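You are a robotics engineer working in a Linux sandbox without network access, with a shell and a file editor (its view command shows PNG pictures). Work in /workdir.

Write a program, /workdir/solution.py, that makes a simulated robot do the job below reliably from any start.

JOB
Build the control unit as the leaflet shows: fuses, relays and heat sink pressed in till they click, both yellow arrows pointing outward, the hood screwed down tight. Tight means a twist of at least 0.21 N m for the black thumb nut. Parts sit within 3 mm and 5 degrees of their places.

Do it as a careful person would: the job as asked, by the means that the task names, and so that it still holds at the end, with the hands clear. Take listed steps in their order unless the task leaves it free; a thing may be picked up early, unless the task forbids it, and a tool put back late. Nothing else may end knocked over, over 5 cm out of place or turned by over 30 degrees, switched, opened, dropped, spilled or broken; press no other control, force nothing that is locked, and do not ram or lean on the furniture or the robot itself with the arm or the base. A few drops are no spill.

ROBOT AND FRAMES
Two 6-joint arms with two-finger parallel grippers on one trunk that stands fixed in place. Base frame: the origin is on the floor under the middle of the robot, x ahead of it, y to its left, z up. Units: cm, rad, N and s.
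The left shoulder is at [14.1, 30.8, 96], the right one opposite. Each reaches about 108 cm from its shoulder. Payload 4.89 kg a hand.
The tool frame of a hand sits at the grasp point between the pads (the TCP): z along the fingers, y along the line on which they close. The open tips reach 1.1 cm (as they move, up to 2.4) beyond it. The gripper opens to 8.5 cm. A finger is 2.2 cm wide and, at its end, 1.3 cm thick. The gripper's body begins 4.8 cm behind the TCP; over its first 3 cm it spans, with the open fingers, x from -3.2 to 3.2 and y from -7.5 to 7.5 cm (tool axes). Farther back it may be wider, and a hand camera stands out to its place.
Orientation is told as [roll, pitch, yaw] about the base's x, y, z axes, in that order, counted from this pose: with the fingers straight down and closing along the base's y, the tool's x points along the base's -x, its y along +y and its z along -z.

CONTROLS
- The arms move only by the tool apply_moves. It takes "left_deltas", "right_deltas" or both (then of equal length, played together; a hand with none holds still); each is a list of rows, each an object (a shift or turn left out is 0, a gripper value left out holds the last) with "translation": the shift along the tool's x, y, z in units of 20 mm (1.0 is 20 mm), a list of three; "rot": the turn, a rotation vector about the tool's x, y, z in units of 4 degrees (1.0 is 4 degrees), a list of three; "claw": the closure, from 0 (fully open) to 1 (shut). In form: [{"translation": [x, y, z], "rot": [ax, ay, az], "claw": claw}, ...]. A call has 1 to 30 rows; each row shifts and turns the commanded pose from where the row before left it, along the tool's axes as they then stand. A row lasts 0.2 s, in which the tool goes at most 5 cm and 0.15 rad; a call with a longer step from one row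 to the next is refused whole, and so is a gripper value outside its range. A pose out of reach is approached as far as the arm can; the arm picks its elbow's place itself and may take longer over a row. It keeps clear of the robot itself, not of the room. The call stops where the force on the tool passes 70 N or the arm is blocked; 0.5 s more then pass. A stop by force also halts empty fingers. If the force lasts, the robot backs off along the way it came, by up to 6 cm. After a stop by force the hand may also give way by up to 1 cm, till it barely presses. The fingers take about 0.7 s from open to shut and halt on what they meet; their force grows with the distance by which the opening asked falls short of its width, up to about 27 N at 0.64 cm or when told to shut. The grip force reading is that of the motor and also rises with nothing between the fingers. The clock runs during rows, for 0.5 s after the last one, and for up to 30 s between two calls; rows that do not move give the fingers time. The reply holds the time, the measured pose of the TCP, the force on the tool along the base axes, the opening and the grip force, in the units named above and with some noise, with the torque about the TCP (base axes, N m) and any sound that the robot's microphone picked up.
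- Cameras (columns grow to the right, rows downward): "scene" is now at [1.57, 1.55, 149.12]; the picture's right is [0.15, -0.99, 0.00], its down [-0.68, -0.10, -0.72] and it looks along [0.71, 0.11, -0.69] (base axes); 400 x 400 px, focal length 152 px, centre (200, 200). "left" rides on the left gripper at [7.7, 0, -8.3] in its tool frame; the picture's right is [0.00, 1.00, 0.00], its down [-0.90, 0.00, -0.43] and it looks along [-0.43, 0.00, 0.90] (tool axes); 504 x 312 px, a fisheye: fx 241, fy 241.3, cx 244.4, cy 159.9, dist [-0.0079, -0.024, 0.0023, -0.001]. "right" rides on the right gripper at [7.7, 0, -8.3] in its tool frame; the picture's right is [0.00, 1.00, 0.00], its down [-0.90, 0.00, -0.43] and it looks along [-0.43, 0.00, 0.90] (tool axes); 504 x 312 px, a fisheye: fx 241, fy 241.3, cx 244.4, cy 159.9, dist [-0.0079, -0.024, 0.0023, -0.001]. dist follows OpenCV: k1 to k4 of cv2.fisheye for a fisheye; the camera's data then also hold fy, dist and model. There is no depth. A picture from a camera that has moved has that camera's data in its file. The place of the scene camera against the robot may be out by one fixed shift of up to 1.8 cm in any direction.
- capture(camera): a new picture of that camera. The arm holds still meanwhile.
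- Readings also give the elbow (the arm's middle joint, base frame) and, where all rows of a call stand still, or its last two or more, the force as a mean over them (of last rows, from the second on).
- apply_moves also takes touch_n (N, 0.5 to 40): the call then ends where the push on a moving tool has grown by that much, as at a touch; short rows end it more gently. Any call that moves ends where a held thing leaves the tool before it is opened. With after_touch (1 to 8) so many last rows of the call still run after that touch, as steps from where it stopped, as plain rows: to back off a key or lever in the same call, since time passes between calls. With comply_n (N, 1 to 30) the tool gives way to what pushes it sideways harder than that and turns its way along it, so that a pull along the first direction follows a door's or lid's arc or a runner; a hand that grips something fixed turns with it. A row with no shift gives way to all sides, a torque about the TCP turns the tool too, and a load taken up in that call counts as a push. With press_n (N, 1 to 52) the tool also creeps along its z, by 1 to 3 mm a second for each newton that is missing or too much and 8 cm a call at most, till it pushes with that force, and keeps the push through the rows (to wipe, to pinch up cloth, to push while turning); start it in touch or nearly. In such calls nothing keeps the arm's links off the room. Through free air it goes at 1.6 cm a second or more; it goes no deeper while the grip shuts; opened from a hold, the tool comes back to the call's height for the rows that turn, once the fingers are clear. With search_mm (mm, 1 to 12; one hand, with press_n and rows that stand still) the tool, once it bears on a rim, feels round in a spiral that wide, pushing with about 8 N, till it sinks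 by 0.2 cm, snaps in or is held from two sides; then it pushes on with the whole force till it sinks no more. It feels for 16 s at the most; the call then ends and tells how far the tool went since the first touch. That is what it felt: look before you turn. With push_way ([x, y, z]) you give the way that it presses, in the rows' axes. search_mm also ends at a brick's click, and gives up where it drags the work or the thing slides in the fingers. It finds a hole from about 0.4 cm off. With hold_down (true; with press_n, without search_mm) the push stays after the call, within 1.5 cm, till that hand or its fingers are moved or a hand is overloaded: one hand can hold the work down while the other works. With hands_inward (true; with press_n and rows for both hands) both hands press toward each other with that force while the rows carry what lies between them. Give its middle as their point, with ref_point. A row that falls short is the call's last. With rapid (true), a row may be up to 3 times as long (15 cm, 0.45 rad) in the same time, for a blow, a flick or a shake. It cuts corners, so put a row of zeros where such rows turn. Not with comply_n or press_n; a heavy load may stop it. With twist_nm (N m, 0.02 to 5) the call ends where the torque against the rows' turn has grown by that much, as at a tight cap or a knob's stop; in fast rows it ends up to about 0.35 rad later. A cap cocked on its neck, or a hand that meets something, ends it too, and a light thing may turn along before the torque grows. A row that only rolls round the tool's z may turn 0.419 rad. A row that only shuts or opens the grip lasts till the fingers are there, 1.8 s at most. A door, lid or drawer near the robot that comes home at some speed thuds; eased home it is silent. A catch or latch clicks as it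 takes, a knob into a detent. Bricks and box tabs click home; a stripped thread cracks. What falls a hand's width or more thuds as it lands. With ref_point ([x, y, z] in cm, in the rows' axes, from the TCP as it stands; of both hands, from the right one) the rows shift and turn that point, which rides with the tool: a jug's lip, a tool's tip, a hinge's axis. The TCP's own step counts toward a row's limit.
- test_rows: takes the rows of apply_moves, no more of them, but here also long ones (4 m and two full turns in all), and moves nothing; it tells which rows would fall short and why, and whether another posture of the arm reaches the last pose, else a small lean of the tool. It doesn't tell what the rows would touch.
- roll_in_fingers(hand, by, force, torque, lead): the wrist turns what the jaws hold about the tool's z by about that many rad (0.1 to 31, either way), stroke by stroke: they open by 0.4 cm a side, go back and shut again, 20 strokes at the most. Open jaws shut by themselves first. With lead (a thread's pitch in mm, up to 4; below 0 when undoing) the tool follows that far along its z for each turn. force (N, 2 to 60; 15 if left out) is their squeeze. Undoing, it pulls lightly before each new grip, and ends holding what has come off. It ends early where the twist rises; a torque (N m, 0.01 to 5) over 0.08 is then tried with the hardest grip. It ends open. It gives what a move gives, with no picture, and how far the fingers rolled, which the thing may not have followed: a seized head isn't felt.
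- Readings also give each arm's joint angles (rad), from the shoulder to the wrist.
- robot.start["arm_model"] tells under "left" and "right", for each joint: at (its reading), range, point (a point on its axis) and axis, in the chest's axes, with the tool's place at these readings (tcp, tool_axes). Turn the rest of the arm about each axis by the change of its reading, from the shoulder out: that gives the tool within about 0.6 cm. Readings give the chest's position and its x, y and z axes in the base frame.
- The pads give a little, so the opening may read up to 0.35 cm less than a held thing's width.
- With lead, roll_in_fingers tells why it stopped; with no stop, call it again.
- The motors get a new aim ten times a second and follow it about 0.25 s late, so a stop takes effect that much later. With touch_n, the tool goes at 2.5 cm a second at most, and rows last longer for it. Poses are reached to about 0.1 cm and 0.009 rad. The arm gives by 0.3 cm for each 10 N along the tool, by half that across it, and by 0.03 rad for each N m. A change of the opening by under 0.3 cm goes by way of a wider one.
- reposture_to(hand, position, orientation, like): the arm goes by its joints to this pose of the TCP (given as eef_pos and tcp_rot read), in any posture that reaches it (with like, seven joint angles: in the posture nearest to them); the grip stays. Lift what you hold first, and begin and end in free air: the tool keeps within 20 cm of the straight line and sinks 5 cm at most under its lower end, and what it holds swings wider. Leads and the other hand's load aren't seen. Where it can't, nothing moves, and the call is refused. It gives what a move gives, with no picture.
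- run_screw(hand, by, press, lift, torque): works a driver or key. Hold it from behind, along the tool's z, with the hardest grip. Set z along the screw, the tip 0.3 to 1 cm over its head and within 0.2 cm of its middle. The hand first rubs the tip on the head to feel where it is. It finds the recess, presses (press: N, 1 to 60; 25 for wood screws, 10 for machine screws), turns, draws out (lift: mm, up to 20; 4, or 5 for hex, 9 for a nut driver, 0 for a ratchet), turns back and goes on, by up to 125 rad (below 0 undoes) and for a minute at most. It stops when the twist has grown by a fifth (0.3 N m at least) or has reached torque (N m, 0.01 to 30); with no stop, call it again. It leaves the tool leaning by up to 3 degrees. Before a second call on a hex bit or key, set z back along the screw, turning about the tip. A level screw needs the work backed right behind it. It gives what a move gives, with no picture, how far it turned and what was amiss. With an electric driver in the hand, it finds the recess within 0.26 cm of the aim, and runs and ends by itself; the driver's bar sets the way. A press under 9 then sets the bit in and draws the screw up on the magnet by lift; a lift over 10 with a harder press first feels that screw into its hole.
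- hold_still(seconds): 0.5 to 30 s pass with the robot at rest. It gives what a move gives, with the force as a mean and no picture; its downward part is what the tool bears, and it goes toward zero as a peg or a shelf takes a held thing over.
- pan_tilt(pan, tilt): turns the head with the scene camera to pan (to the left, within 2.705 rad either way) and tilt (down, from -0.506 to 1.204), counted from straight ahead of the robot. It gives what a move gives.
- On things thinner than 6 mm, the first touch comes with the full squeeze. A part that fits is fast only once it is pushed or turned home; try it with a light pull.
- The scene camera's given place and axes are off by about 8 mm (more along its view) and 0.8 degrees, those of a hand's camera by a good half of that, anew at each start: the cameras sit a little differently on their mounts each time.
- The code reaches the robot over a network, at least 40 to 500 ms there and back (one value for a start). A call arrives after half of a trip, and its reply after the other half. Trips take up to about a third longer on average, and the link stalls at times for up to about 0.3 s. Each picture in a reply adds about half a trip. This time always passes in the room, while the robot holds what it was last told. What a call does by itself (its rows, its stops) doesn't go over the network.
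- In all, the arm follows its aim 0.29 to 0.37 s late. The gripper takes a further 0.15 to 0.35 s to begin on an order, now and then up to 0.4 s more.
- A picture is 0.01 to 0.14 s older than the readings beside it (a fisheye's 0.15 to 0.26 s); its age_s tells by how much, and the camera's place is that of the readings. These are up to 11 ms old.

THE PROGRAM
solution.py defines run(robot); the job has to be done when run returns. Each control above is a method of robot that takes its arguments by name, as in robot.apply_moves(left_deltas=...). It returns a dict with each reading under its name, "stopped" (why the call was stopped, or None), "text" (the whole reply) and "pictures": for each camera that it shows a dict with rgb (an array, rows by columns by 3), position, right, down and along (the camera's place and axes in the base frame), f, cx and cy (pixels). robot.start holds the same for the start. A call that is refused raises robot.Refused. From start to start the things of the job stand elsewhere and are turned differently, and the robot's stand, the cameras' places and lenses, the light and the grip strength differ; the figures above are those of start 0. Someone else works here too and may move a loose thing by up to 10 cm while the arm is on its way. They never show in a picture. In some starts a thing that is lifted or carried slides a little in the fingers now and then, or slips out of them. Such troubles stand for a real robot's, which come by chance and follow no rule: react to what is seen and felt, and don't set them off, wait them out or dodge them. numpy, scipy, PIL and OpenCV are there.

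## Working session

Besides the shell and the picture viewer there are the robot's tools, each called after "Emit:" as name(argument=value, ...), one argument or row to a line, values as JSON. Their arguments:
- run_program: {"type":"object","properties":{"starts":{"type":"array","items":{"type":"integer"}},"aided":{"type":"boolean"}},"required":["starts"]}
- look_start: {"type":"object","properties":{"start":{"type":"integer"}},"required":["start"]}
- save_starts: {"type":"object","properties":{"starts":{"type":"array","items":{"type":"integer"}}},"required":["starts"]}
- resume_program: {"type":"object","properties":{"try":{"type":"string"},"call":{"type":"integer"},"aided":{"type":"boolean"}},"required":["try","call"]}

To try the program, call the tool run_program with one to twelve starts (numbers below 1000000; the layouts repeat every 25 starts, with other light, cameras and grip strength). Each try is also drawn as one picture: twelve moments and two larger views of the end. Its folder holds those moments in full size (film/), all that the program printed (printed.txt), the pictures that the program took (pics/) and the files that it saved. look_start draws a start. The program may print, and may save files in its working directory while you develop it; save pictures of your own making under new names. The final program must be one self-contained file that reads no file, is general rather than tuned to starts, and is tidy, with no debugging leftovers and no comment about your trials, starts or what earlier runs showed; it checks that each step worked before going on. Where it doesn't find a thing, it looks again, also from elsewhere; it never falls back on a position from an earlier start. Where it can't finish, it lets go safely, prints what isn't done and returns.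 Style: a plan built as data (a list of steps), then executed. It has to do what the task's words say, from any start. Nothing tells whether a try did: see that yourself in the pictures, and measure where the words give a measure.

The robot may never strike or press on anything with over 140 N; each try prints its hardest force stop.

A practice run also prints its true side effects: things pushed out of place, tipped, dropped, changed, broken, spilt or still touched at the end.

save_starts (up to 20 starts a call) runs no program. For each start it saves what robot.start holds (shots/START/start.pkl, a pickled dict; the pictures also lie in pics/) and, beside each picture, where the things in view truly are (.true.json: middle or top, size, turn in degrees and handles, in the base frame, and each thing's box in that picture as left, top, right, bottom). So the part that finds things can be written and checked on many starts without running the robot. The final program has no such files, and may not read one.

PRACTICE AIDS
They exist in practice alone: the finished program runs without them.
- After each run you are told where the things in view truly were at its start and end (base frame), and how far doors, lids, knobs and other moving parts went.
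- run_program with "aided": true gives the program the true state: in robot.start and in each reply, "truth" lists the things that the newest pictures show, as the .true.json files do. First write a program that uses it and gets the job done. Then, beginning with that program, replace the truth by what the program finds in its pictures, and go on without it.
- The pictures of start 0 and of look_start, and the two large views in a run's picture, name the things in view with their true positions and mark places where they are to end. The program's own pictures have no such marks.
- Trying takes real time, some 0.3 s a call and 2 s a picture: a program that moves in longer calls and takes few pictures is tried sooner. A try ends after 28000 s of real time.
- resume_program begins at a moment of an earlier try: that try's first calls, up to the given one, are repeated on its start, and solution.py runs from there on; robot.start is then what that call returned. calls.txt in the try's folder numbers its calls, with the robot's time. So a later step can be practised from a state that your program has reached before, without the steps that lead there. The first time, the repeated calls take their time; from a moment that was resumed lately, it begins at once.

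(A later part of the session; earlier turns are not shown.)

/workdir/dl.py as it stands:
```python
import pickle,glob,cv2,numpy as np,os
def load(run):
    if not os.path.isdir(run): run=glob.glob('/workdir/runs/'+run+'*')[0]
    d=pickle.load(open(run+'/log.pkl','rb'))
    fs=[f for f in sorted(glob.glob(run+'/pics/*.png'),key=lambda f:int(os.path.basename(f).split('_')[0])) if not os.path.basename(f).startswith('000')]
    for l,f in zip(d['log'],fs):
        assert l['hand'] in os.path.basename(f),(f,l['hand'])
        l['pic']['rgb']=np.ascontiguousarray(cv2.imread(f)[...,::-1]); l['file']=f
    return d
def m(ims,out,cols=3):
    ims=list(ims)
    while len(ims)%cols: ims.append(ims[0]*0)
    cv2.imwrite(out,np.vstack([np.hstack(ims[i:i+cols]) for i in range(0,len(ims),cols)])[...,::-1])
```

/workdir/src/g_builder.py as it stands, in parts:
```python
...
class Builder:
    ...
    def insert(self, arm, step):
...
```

View /tmp/a.png

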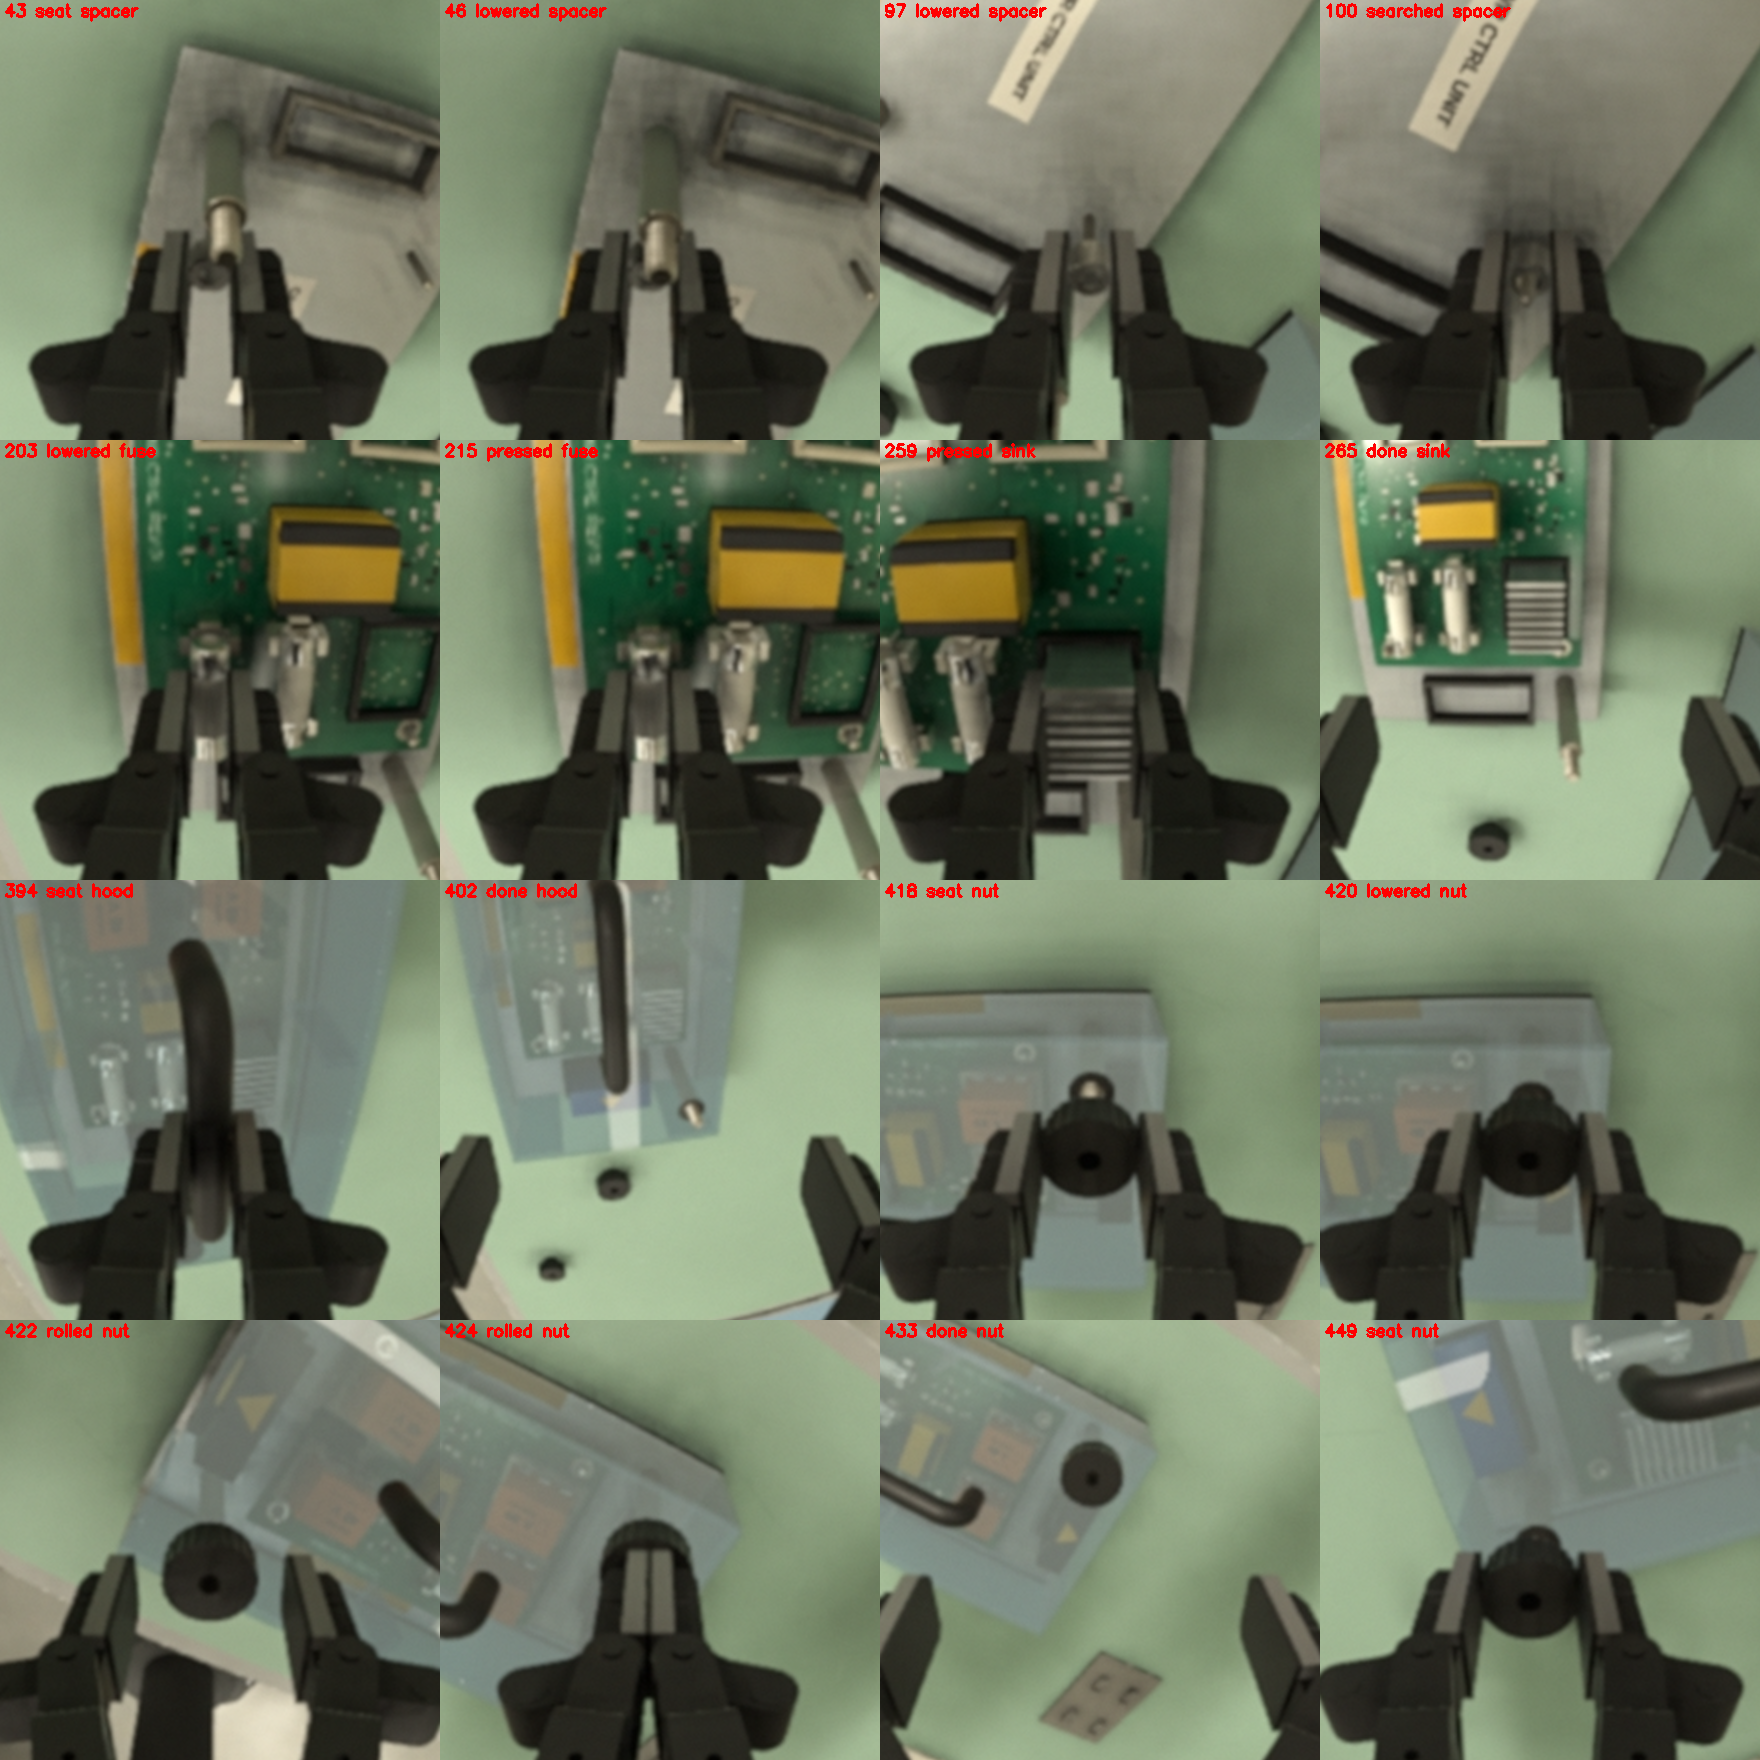

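```bash
cd /workdir && grep -v -E "\] (close look|grasp|gripped|comfort|host|eased) " runs/012_start2/printed.txt | grep -v -E "pressed (12|16|20|26) None" | cut -c1-175 | sed -n '1,112p'
```

```text
[11 18s survey] survey board 0.2/1; spacer 0.2/-0; spacer 0.2/0; spacer 0.2/-0; fan 0.3/-0; inlet 0.2/180; hood 0.1/-0; fuse 0.4/-1; **MISSED fuse [ 72.4 -13.1  75.3]; relay 0
[25 57s calibrate] calibration right [-0.227 -0.402 -0.12  -0.003  0.003 -0.003  0.091 -0.209  0.1    0.   ] 0.629 7
======== step 0 spacer call 25 clock 57.4 cpu 18
[27 64s hover spacer] hover inlet 0.1/180 
[35 78s held spacer] hold 1.160 0.265 0.300 [ 0.026 -0.004  0.001 -0.    -0.    -0.   ] truth-est [ 0.04  0.07 -0.07] yaw 0.0 tilt 0
[37 83s seat spacer] hold 1.160 0.328 0.340 [-0.02  -0.005  0.004 -0.    -0.    -0.   ] truth-est [-0.01  0.01 -0.13] yaw -0.0 tilt 0
[37 83s seat spacer] align [-0.142 -0.111  0.175 -0.001  0.001 -0.004]
[39 84s seat spacer] hold 1.160 0.336 0.345 [ 0.005 -0.002  0.003 -0.    -0.    -0.   ] truth-est [ 0.03 -0.01 -0.13] yaw 0.0 tilt 0
[39 84s seat spacer] align [ 0.002 -0.025  0.172 -0.001  0.001 -0.003]
[40 88s seat spacer] lowered stopped in row 13: TOUCH 0.809 [1.6 3.1 0.5] tq: [0.05, -0.03, 0.02] | w: 1.16 | ff: 29.1
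[42 90s lowered spacer] pushed None 0.074 [1.2 2.4 8.4] mf: [1.96, 2.67, 3.61] | tq: [0.05, 0.02, -0.03] | w: 1.16 | ff: 30.6
[48 100s done spacer] done 0.330 [ 0.011 -0.006 -0.089  0.033  0.012  0.   ] truth-est [-0.07  0.01 -0.03] yaw -0.0 tilt 0
======== step 1 spacer call 48 clock 99.5 cpu 21
[50 104s hover spacer] hover inlet 0.0/-180 
[58 118s held spacer] hold 1.180 0.314 0.291 [ 0.025  0.001  0.001 -0.    -0.     0.   ] truth-est [ 0.04  0.03 -0.16] yaw 0.0 tilt 0
[60 122s seat spacer] hold 1.180 0.245 0.235 [ 0.01  -0.006 -0.    -0.    -0.    -0.   ] truth-est [ 0.04  0.03 -0.1 ] yaw -0.0 tilt 0
[60 122s seat spacer] align [ 0.364  0.191  0.199  0.002  0.001 -0.006]
[62 124s seat spacer] hold 1.180 0.163 0.178 [-0.073 -0.003 -0.    -0.    -0.    -0.   ] truth-est [ 0.01  0.04 -0.1 ] yaw 0.0 tilt 0
[62 124s seat spacer] align [0.04  0.08  0.098 0.002 0.001 0.003]
[64 125s seat spacer] hold 1.180 0.170 0.170 [-0.007 -0.003  0.001 -0.     0.    -0.   ] truth-est [-0.03  0.09 -0.1 ] yaw -0.0 tilt 0
[64 125s seat spacer] align [-0.013 -0.09   0.1    0.002  0.001  0.004]
[66 129s seat spacer] lowered stopped in row 6: TOUCH 2.093 [-0.5 -0.6  1.4] tq: [-0.02, -0.01, 0.02] | w: 1.18 | ff: 29.8
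[68 131s lowered spacer] pushed None 0.259 [-1.2 -2.8  1.1] mf: [-0.91, -2.06, 1.28] | tq: [-0.05, 0.05, -0.01] | w: 1.18 | ff: 29.5
[69 138s lowered spacer] searched stopped in row 6: it sank and bears again, or is held from two sides; the commanded pose is now the measured one 0.079 [-1.1 -0.2  0. ] mf: [
[76 147s done spacer] done 0.423 [ 0.046 -0.051 -0.042  0.031  0.018 -0.   ] truth-est [ 0.08 -0.02 -0.03] yaw 0.0 tilt 0
======== step 2 spacer call 76 clock 147.1 cpu 26
[78 151s hover spacer] hover inlet 0.0/-180; leaflet 0.6/-0 
[86 163s held spacer] hold 1.190 0.044 0.046 [-0.012  0.001 -0.001 -0.    -0.     0.   ] truth-est [ 0.3   0.04 -0.09] yaw 0.0 tilt 1
[88 168s seat spacer] hold 1.190 -0.077 -0.020 [-0.066  0.004 -0.001  0.    -0.     0.   ] truth-est [ 0.16 -0.15 -0.09] yaw 0.0 tilt 1
[88 168s seat spacer] align [-0.135 -0.025 -0.19  -0.002 -0.     0.002]
[90 169s seat spacer] hold 1.190 -0.007 0.004 [ 0.032 -0.001  0.004  0.    -0.    -0.   ] truth-est [ 0.22 -0.07 -0.08] yaw -0.0 tilt 1
[90 169s seat spacer] align [ 0.047  0.032 -0.076 -0.001 -0.     0.003]
[91 171s seat spacer] lowered stopped in row 6: TOUCH 2.151 [ 0.1 -0.5  0.7] tq: [0.01, 0.04, 0.03] | w: 1.19 | ff: 29.7
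[93 174s lowered spacer] pushed None 1.575 [-1.4  1.1  0.9] mf: [-1.41, 1.34, 4.57] | tq: [0.02, -0.01, 0.03] | w: 1.19 | ff: 29.7
[94 182s lowered spacer] searched stopped in row 6: it sank and bears again, or is held from two sides; the commanded pose is now the measured one 0.025 [0.  0.8 0.9] mf: [-1.
[101 191s done spacer] done 0.307 [ 0.042 -0.019 -0.03   0.024 -0.006  0.   ] truth-est [-0.03 -0.   -0.03] yaw 0.0 tilt 0
======== step 3 spacer call 101 clock 190.8 cpu 28
[103 195s hover spacer] hover inlet 0.0/-180 
[111 209s held spacer] hold 1.120 0.290 0.292 [ 0.022 -0.007  0.002 -0.    -0.     0.   ] truth-est [ 0.06  0.08 -0.08] yaw 0.0 tilt 0
[113 213s seat spacer] hold 1.120 0.170 0.170 [ 0.001 -0.007 -0.001  0.    -0.     0.   ] truth-est [ 0.05  0.05 -0.06] yaw -0.0 tilt 1
[113 213s seat spacer] align [-0.049  0.082 -0.062 -0.004  0.002  0.002]
[115 215s seat spacer] hold 1.120 0.220 0.221 [ 0.002 -0.004 -0.001  0.    -0.     0.   ] truth-est [ 0.06  0.05 -0.07] yaw 0.0 tilt 1
[115 215s seat spacer] align [-0.045  0.088  0.028 -0.003  0.002  0.002]
[117 216s seat spacer] hold 1.120 0.230 0.228 [-0.011 -0.002  0.003  0.    -0.     0.   ] truth-est [ 0.01  0.03 -0.11] yaw 0.0 tilt 1
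[117 216s seat spacer] align [ 0.005 -0.057 -0.011 -0.003  0.003  0.002]
[119 220s seat spacer] lowered stopped in row 5: TOUCH 2.047 [ 0.1 -0.4 -0.1] tq: [-0.01, 0.01, -0.02] | w: 1.12 | ff: 30.2
[121 222s lowered spacer] pushed None 0.071 [-3.2 -0.9 11.5] mf: [-0.89, 0.34, 3.19] | tq: [0.02, 0.06, -0.05] | w: 1.12 | ff: 29.6
[127 231s done spacer] done 0.435 [-0.014  0.009  0.065  0.014 -0.021  0.   ] truth-est [ 0.01 -0.01 -0.03] yaw -0.0 tilt 0
======== step 4 board call 127 clock 231.2 cpu 31
[129 235s hover board] hover inlet 0.0/-180 
[137 247s held board] hold 2.790 0.614 0.660 [ 0.029 -0.033  0.008  0.     0.    -0.001] truth-est [-0.03  0.07 -0.09] yaw -0.4 tilt 0
[139 254s seat board] hold 2.790 0.649 0.653 [ 0.01   0.008 -0.005 -0.    -0.001 -0.002] truth-est [-0.09  0.01 -0.14] yaw -0.1 tilt 1
[139 254s seat board] align [ 0.24  -0.056  0.156 -0.003  0.004 -0.007]
[141 256s seat board] hold 2.790 0.648 0.649 [ 0.    -0.     0.01  -0.    -0.001 -0.   ] truth-est [-0.07  0.03 -0.05] yaw 0.3 tilt 0
[141 256s seat board] align [ 0.059 -0.019  0.054  0.001 -0.006 -0.003]
[143 258s seat board] hold 2.790 0.642 0.644 [ 0.002  0.006 -0.032  0.     0.003  0.001] truth-est [-0.08  0.05 -0.14] yaw 0.3 tilt 0
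[143 258s seat board] align [-0.028  0.028 -0.039  0.003 -0.004 -0.004]
[144 260s seat board] lowered stopped in row 5: TOUCH 0.957 [ 0.  -0.2 -0.4] tq: [0.02, 0.07, 0.04] | w: 2.79 | ff: 30.3
[146 263s lowered board] pushed None 0.424 [-2.  -2.3 -0.8] mf: [-1.94, -3.22, 3.51] | tq: [-0.07, 0.11, 0.15] | w: 2.79 | ff: 30.3
[147 280s lowered board] searched None -0.011 [-1.   0.9  6.3] mf: [-0.21, -0.67, 5.8] | tq: [-0.09, -0.04, 0.01] | w: 2.79 | ff: 29.8 | the right tool went since the first to
[154 289s done board] done 0.451 [-0.016 -0.193  0.355 -0.07   0.044 -0.   ] truth-est [-0.35 -0.18 -0.03] yaw -3.5 tilt 0
======== step 5 fuse call 154 clock 289.2 cpu 34
[156 296s hover fuse] hover spacer 0.8/0; inlet 0.0/-180 
[164 308s held fuse] hold 1.020 0.353 0.425 [ 0.043  0.003  0.014 -0.    -0.    -0.   ] truth-est [-0.07  0.   -0.05] yaw 0.4 tilt 9
[166 312s seat fuse] hold 1.020 0.391 0.407 [-0.012 -0.007  0.018  0.     0.001  0.   ] truth-est [ 0.    0.03 -0.02] yaw -0.4 tilt 9
[166 312s seat fuse] align [-0.002  0.045 -0.081  0.005 -0.002  0.004]
[167 315s seat fuse] lowered stopped in row 7: TOUCH 0.468 [-0.3  1.   0.9] tq: [0.02, -0.05, -0.01] | w: 1.02 | ff: 30.0
[169 318s lowered fuse] pressed 8 None 0.438 [-0.9 -0.7  9.7] mf: [-0.61, -0.14, 7.39] | tq: [-0.02, 0.0, -0.02] | w: 1.02 | ff: 29.7
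[179 332s pressed fuse] pressed 36 None 0.001 [-9.3 -4.9 35.3] mf: [-8.81, -4.6, 34.72] | tq: [-0.28, 0.16, 0.03] | w: 1.02 | ff: 29.8
[186 341s done fuse] done 0.191 [-0.023 -0.088  0.274 -0.001  0.     0.015] truth-est [-0.19 -0.01  0.46] yaw 9.4 tilt 15
======== step 6 fuse call 186 clock 340.9 cpu 36
[188 345s hover fuse] hover spacer 0.8/-0; inlet 0.0/-180; fuse 0.2/9 
[196 357s held fuse] hold 0.980 0.286 0.297 [ 0.023 -0.008  0.01  -0.     0.    -0.   ] truth-est [ 0.   -0.01 -0.1 ] yaw -0.1 tilt 9
[198 361s seat fuse] hold 0.980 0.338 0.338 [-0.007  0.001  0.012  0.     0.001  0.   ] truth-est [ 0.07 -0.01 -0.14] yaw 0.3 tilt 8
[198 361s seat fuse] align [-0.218 -0.198  0.196  0.005 -0.005 -0.019]
[200 363s seat fuse] hold 0.980 0.329 0.328 [-0.004  0.002  0.007  0.     0.     0.   ] truth-est [ 0.02  0.02 -0.13] yaw 0.2 tilt 9
[200 363s seat fuse] align [-0.238 -0.067  0.114 -0.001  0.007 -0.017]
[202 365s seat fuse] hold 0.980 0.302 0.302 [-0.002 -0.     0.006  0.     0.     0.   ] truth-est [-0.03 -0.01 -0.08] yaw 0.4 tilt 9
[202 365s seat fuse] align [-0.256 -0.052  0.162 -0.003 -0.003 -0.016]
[204 369s seat fuse] lowered stopped in row 6: TOUCH 0.477 [ 0.5 -0.1  0.8] tq: [-0.03, -0.03, -0.02] | w: 0.98 | ff: 29.6
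[206 372s lowered fuse] pressed 8 None 0.444 [-1.3 -0.6  8.2] mf: [-1.22, 0.04, 7.14] | tq: [-0.03, -0.04, 0.01] | w: 0.98 | ff: 29.5
[216 386s pressed fuse] pressed 36 None 0.251 [-6.8  0.9 37.2] mf: [-6.03, 0.84, 34.63] | tq: [-0.29, -0.08, -0.01] | w: 0.98 | ff: 30.0
[223 395s done fuse] done 0.275 [-0.011 -0.026  0.003  0.041  0.037 -0.003] truth-est [ 0.02 -0.06  0.16] yaw 0.3 tilt 12
======== step 7 sink call 223 clock 394.9 cpu 39
[225 398s hover sink] hover spacer 0.8/-0; inlet 0.0/-180; fuse 0.2/11 
[233 410s held sink] hold 3.020 0.459 0.455 [-0.031  0.003  0.002 -0.     0.     0.   ] truth-est [-0.09  0.   -0.04] yaw -0.1 tilt 0
[235 414s seat sink] hold 3.020 0.506 0.495 [-0.068  0.004  0.001 -0.     0.    -0.   ] truth-est [-0.07 -0.05 -0.11] yaw 0.4 tilt 0
[235 414s seat sink] align [-0.095  0.004 -0.058  0.002  0.003  0.   ]
[237 416s seat sink] hold 3.020 0.494 0.497 [ 0.005 -0.001  0.001  0.     0.    -0.   ] truth-est [-0.05 -0.05 -0.07] yaw 0.4 tilt 0
[237 416s seat sink] align [-0.053 -0.007 -0.023 -0.001 -0.005  0.001]
[239 418s seat sink] hold 3.020 0.505 0.505 [-0.001  0.     0.001  0.     0.     0.   ] truth-est [-0.04 -0.01 -0.08] yaw 0.4 tilt 0
[239 418s seat sink] align [ 0.065  0.075  0.067 -0.001 -0.005  0.003]
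[241 422s seat sink] SOUND {'heard': 'snap'}
[241 422s seat sink] lowered stopped in row 8: TOUCH 0.042 [ 0.5 -0.4 -1.7] tq: [0.01, 0.01, 0.0] | w: 3.02 | ff: 29.3 | heard: snap
[243 425s lowered sink] pressed 8 None 0.039 [-1.4 -0.3  7.9] mf: [-1.78, -0.04, 7.53] | tq: [0.0, 0.19, -0.04] | w: 3.02 | ff: 29.7
[253 439s pressed sink] pressed 36 None -0.461 [-9.3  0.1 36.4] mf: [-9.11, 0.22, 34.95] | tq: [-0.05, 0.0, -0.05] | w: 3.02 | ff: 29.5
[260 448s done sink] done 0.631 [ 0.012 -0.081  0.126  0.02  -0.015 -0.003] truth-est [-0.01 -0.08  0.01] yaw 0.2 tilt 0
======== step 8 relay call 260 clock 448.1 cpu 41
[262 453s hover relay] hover spacer 0.8/-0; spacer 0.7/-0; inlet 0.0/-180; fuse 0.2/11; leaflet 0.6/-0 
[270 464s held relay] hold 2.120 0.504 0.669 [-0.092 -0.02   0.017 -0.    -0.001 -0.   ] truth-est [-0.02  0.02 -0.06] yaw 0.1 tilt 0
[272 468s seat relay] hold 2.120 0.560 0.561 [ 0.021 -0.009 -0.017  0.     0.002  0.   ] truth-est [ 0.02  0.05 -0.1 ] yaw 0.3 tilt 0
[272 468s seat relay] align [-0.064 -0.173  0.159 -0.004 -0.     0.003]
[274 470s seat relay] hold 2.120 0.566 0.566 [-0.001 -0.009  0.002  0.     0.002 -0.   ] truth-est [-0.02  0.06 -0.1 ] yaw 0.3 tilt 0
[274 470s seat relay] align [-0.014  0.035  0.063 -0.005 -0.002  0.002]
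[275 473s seat relay] SOUND {'heard': 'snap'}
[275 473s seat relay] lowered stopped in row 8: TOUCH 0.079 [-0.2  1.1 -1.3] tq: [0.06, 0.03, -0.01] | w: 2.12 | ff: 29.9 | heard: snap
[277 476s lowered relay] pressed 8 None 0.048 [-1.8 -1.1  8.5] mf: [-1.94, 0.18, 7.96] | tq: [0.02, 0.06, -0.03] | w: 2.12 | ff: 29.7
[287 490s pressed relay] pressed 36 None -0.517 [-5.1 -1.7 35. ] mf: [-4.42, -0.2, 32.32] | tq: [0.04, 0.14, -0.06] | w: 2.09 | ff: 29.5
[294 499s done relay] done 0.523 [-0.04   0.152  0.322  0.054 -0.038  0.028] truth-est [-0.01  0.02  0.01] yaw 0.2 tilt 0
======== step 9 relay call 294 clock 499.1 cpu 43
[295 504s hover relay] TROUBLE right hand out of reach, approached as far as the arm can
[299 509s hover relay] TROUBLE right hand out of reach, approached as far as the arm can
```

```bash
cd /workdir && grep -E "lowered|searched|pushed|SOUND|survey" runs/012_start5/printed.txt | cut -c1-200; python - <<'E'
import sys; sys.path.insert(0,'/workdir')
from dl import *
d=load('012_start30')
for l in d['log']:
    if 418<=l['n']<=433: print(l['n'],[(t['centre'],t['yaw'],t['foot_top_z']) for t in l['truth'] if 'nut' in t['name']],l['last']['left_eef_pos'],l['last']['left_joint angles'][-1])
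for c in d['calls']:
    if c['n'] in (71,99,421): print(c['r']['text'][-420:],'\n')
d=load('012_start2')
for c in d['calls']:
    if c['n'] in (295,): print(c['r']['text'])
E
```

```text
[12 24s survey] survey board 0.3/0; spacer 0.5/0; spacer 0.5/-0; spacer 0.3/0; spacer 0.4/-0; fan 0.7/-1; inlet 0.4/-1; hood 0.5/0; fuse 0.5/-4; fuse 0.5/-6; relay 0.4/-1; relay 0.3/1; sink 0.6/-3; nu
[45 100s seat spacer] lowered stopped in row 16: TOUCH 0.100 [-0.1 -0.1  0.2] tq: [-0.05, -0.01, 0.02] | w: 1.22 | ff: 30.6
[47 102s lowered spacer] eased 0.092 [-0.7  0.1 -0.5]
[67 137s seat spacer] lowered stopped in row 16: TOUCH 0.061 [ 0.  -0.4  0.2] tq: [-0.02, 0.01, 0.02] | w: 1.18 | ff: 30.4
[69 139s lowered spacer] eased 0.055 [-0.5 -1.2 -0.1]
[91 171s seat spacer] lowered stopped in row 6: TOUCH 2.064 [ 0.1  0.1 -0.5] tq: [-0.03, -0.01, -0.03] | w: 1.18 | ff: 30.4
[93 174s lowered spacer] pushed None 0.263 [-1.4  3.1  1. ] mf: [-0.52, 2.85, 1.04] | tq: [0.1, 0.03, -0.01] | w: 1.18 | ff: 31.0
[94 180s lowered spacer] searched stopped in row 6: it sank and bears again, or is held from two sides; the commanded pose is now the measured one 0.074 [0.6 0.4 0.3] mf: [-0.21, 1.38, 7.51] | tq: [0.
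[96 182s searched spacer] eased 0.073 [-0.1 -0.3  2.9]
[116 215s seat spacer] lowered stopped in row 16: TOUCH 0.056 [ 0.5 -0.2  0.1] tq: [-0.01, -0.04, -0.03] | w: 1.18 | ff: 30.2
[118 217s lowered spacer] eased 0.050 [ 0.7  1.  -0.1]
[141 252s seat board] lowered stopped in row 5: TOUCH 0.986 [-0.5 -1.  -0.2] tq: [0.04, 0.0, -0.02] | w: 2.8 | ff: 30.8
[143 254s lowered board] pushed None 0.971 [-2.3  0.4  5.4] mf: [-2.61, 0.38, 5.86] | tq: [0.03, -0.06, -0.14] | w: 2.8 | ff: 30.6
[144 258s lowered board] searched stopped in row 6: it sank and bears again, or is held from two sides; the commanded pose is now the measured one 0.036 [-0.5  0.5  0.5] mf: [-2.37, 0.73, 6.02] | tq: 
[146 260s searched board] eased 0.036 [ 0.9  0.  -0.9]
[180 313s seat fuse] lowered stopped in row 6: TOUCH 0.355 [-0.8 -0.5  0.5] tq: [-0.02, 0.01, 0.02] | w: 1.0 | ff: 30.8
[182 316s lowered fuse] pressed 8 None 0.270 [-1.7  0.6  6.9] mf: [-1.72, 0.43, 7.18] | tq: [0.03, 0.04, 0.0] | w: 1.0 | ff: 31.1
[184 318s pressed fuse] SOUND {'heard': 'snap'}
[208 358s seat fuse] lowered stopped in row 7: TOUCH 0.359 [-0.8  0.1 -0.9] tq: [0.0, 0.0, 0.03] | w: 1.0 | ff: 31.3
[210 360s lowered fuse] pressed 8 None 0.286 [-1.2  1.   7.7] mf: [-1.64, 0.66, 7.23] | tq: [0.04, 0.04, 0.08] | w: 1.0 | ff: 30.6
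[216 369s pressed fuse] SOUND {'heard': 'snap'}
[238 402s seat sink] SOUND {'heard': 'snap'}
[238 402s seat sink] lowered stopped in row 6: TOUCH 0.124 [-0.3  0.2 -0.4] tq: [-0.08, 0.04, 0.0] | w: 2.19 | ff: 30.6 | heard: snap
[240 405s lowered sink] pressed 8 None 0.133 [-1.1  0.8  7.6] mf: [-1.53, 0.61, 7.17] | tq: [-0.12, 0.17, 0.0] | w: 2.19 | ff: 30.9
[252 420s pressed sink] SOUND {'heard': 'pop'}
418 [([67.2, -12.8, 74.9], 35.0, [74.0, 75.9]), ([70.3, 29.6, 83.3], -63.0, [82.3, 84.2])] [70.23, 29.65, 85.58] -0.017
420 [([67.2, -12.8, 74.9], 35.0, [74.0, 75.9]), ([70.3, 29.6, 82.6], -63.0, [81.6, 83.6])] [70.23, 29.62, 84.89] -0.017
422 [([67.2, -12.8, 74.9], 35.0, [74.0, 75.9]), ([70.2, 29.6, 81.8], -36.0, [80.8, 82.7])] [70.15, 29.59, 84.69] -2.642
424 [([67.2, -12.8, 74.9], 35.0, [74.0, 75.9]), ([70.2, 29.6, 81.6], -38.0, [80.6, 82.5])] [70.15, 29.75, 84.94] 0.489
426 [([67.2, -12.8, 74.9], 35.0, [74.0, 75.9]), ([70.2, 29.6, 81.6], -38.0, [80.6, 82.5])] [70.16, 29.74, 84.94] 0.489
428 [([67.2, -12.8, 74.9], 35.0, [74.0, 75.9]), ([70.2, 29.6, 81.6], -38.0, [80.6, 82.5])] [70.16, 29.74, 84.94] 0.489
433 [([67.2, -12.8, 74.9], 35.0, [74.0, 75.9]), ([70.2, 29.6, 81.6], -37.0, [80.6, 82.5])] [70.3, 29.72, 92.55] 0.489
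_elbow: [-8.56, -38.15, 135.8]
left joints allow a turn about the tool's z of: [2.967, -2.967]
the left tool went since the first touch: [-0.17, -0.05, -0.05]
chest position: [0.0, 0.01, 95.99]
chest axes: [[1.0, 0.0, 0.0001], [0.0, 1.0, 0.0], [-0.0001, 0.0, 1.0]]
head pan, tilt: [0.264, 0.819]
stopped in row 6 (left hand): it sank and bears again, or is held from two sides; the commanded pose is now the measured one 

right_gripper_width: 8.5
right_finger_force: 0.1
right_joint angles: [-0.208, -0.363, 0.0, 2.025, 1.665, 1.571, -0.209]
right_elbow: [-8.56, -38.15, 135.8]
left joints allow a turn about the tool's z of: [2.094, -3.84]
the left tool went since the first touch: [-0.01, -0.04, -0.2]
chest position: [-0.04, 0.01, 95.99]
chest axes: [[1.0, 0.0, 0.0004], [0.0, 1.0, 0.0], [-0.0004, 0.0, 1.0]]
head pan, tilt: [0.264, 0.819] 

rce: [0.1, 0.0, -0.2]
right_mean force: [-0.01, 0.08, -0.06]
right_wrist_torque: [0.03, 0.01, 0.0]
right_gripper_width: 8.5
right_finger_force: 0.0
right_joint angles: [-0.213, -0.361, 0.0, 2.028, 1.669, 1.571, -0.213]
right_elbow: [-8.44, -37.95, 136.01]
chest position: [-0.0, 0.01, 95.99]
chest axes: [[1.0, 0.0, 0.0], [0.0, 1.0, 0.0], [0.0, 0.0, 1.0]]
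head pan, tilt: [0.264, 0.819]
fingers rolled: 18.326
strokes: 7 

clock: 504.1
left_eef_pos: [63.5, 0.44, 111.98]
left_tcp_rot: [0.0, 0.0, 0.0]
left_wrist_force: [0.2, 0.6, -0.5]
left_wrist_torque: [-0.02, -0.03, -0.01]
left_gripper_width: 8.51
left_finger_force: 0.0
left_joint angles: [0.436, 0.506, 0.0, 0.988, 1.494, 1.571, 0.436]
left_elbow: [24.42, 32.64, 133.29]
right_eef_pos: [73.11, -6.98, 86.75]
right_tcp_rot: [0.006, -0.002, 1.515]
right_wrist_force: [-0.5, 0.1, -0.3]
right_wrist_torque: [0.02, -0.02, -0.01]
right_gripper_width: 8.51
right_finger_force: 0.1
right_joint angles: [0.302, 0.749, 0.0, 1.248, 1.991, 1.567, -1.213]
right_elbow: [33.47, -32.57, 127.3]
right hand out of reach, approached as far as the arm can: row 20 (row 20: the arm would meet the other arm; short by 1.4 cm and 0.122 rad)
right joints allow a turn about the tool's z of: [4.189, -1.745]
chest position: [-0.0, -0.01, 96.01]
chest axes: [[1.0, 0.0, 0.0], [0.0, 1.0, 0.0], [0.0, 0.0, 1.0]]
head pan, tilt: [-0.297, 0.791]
```

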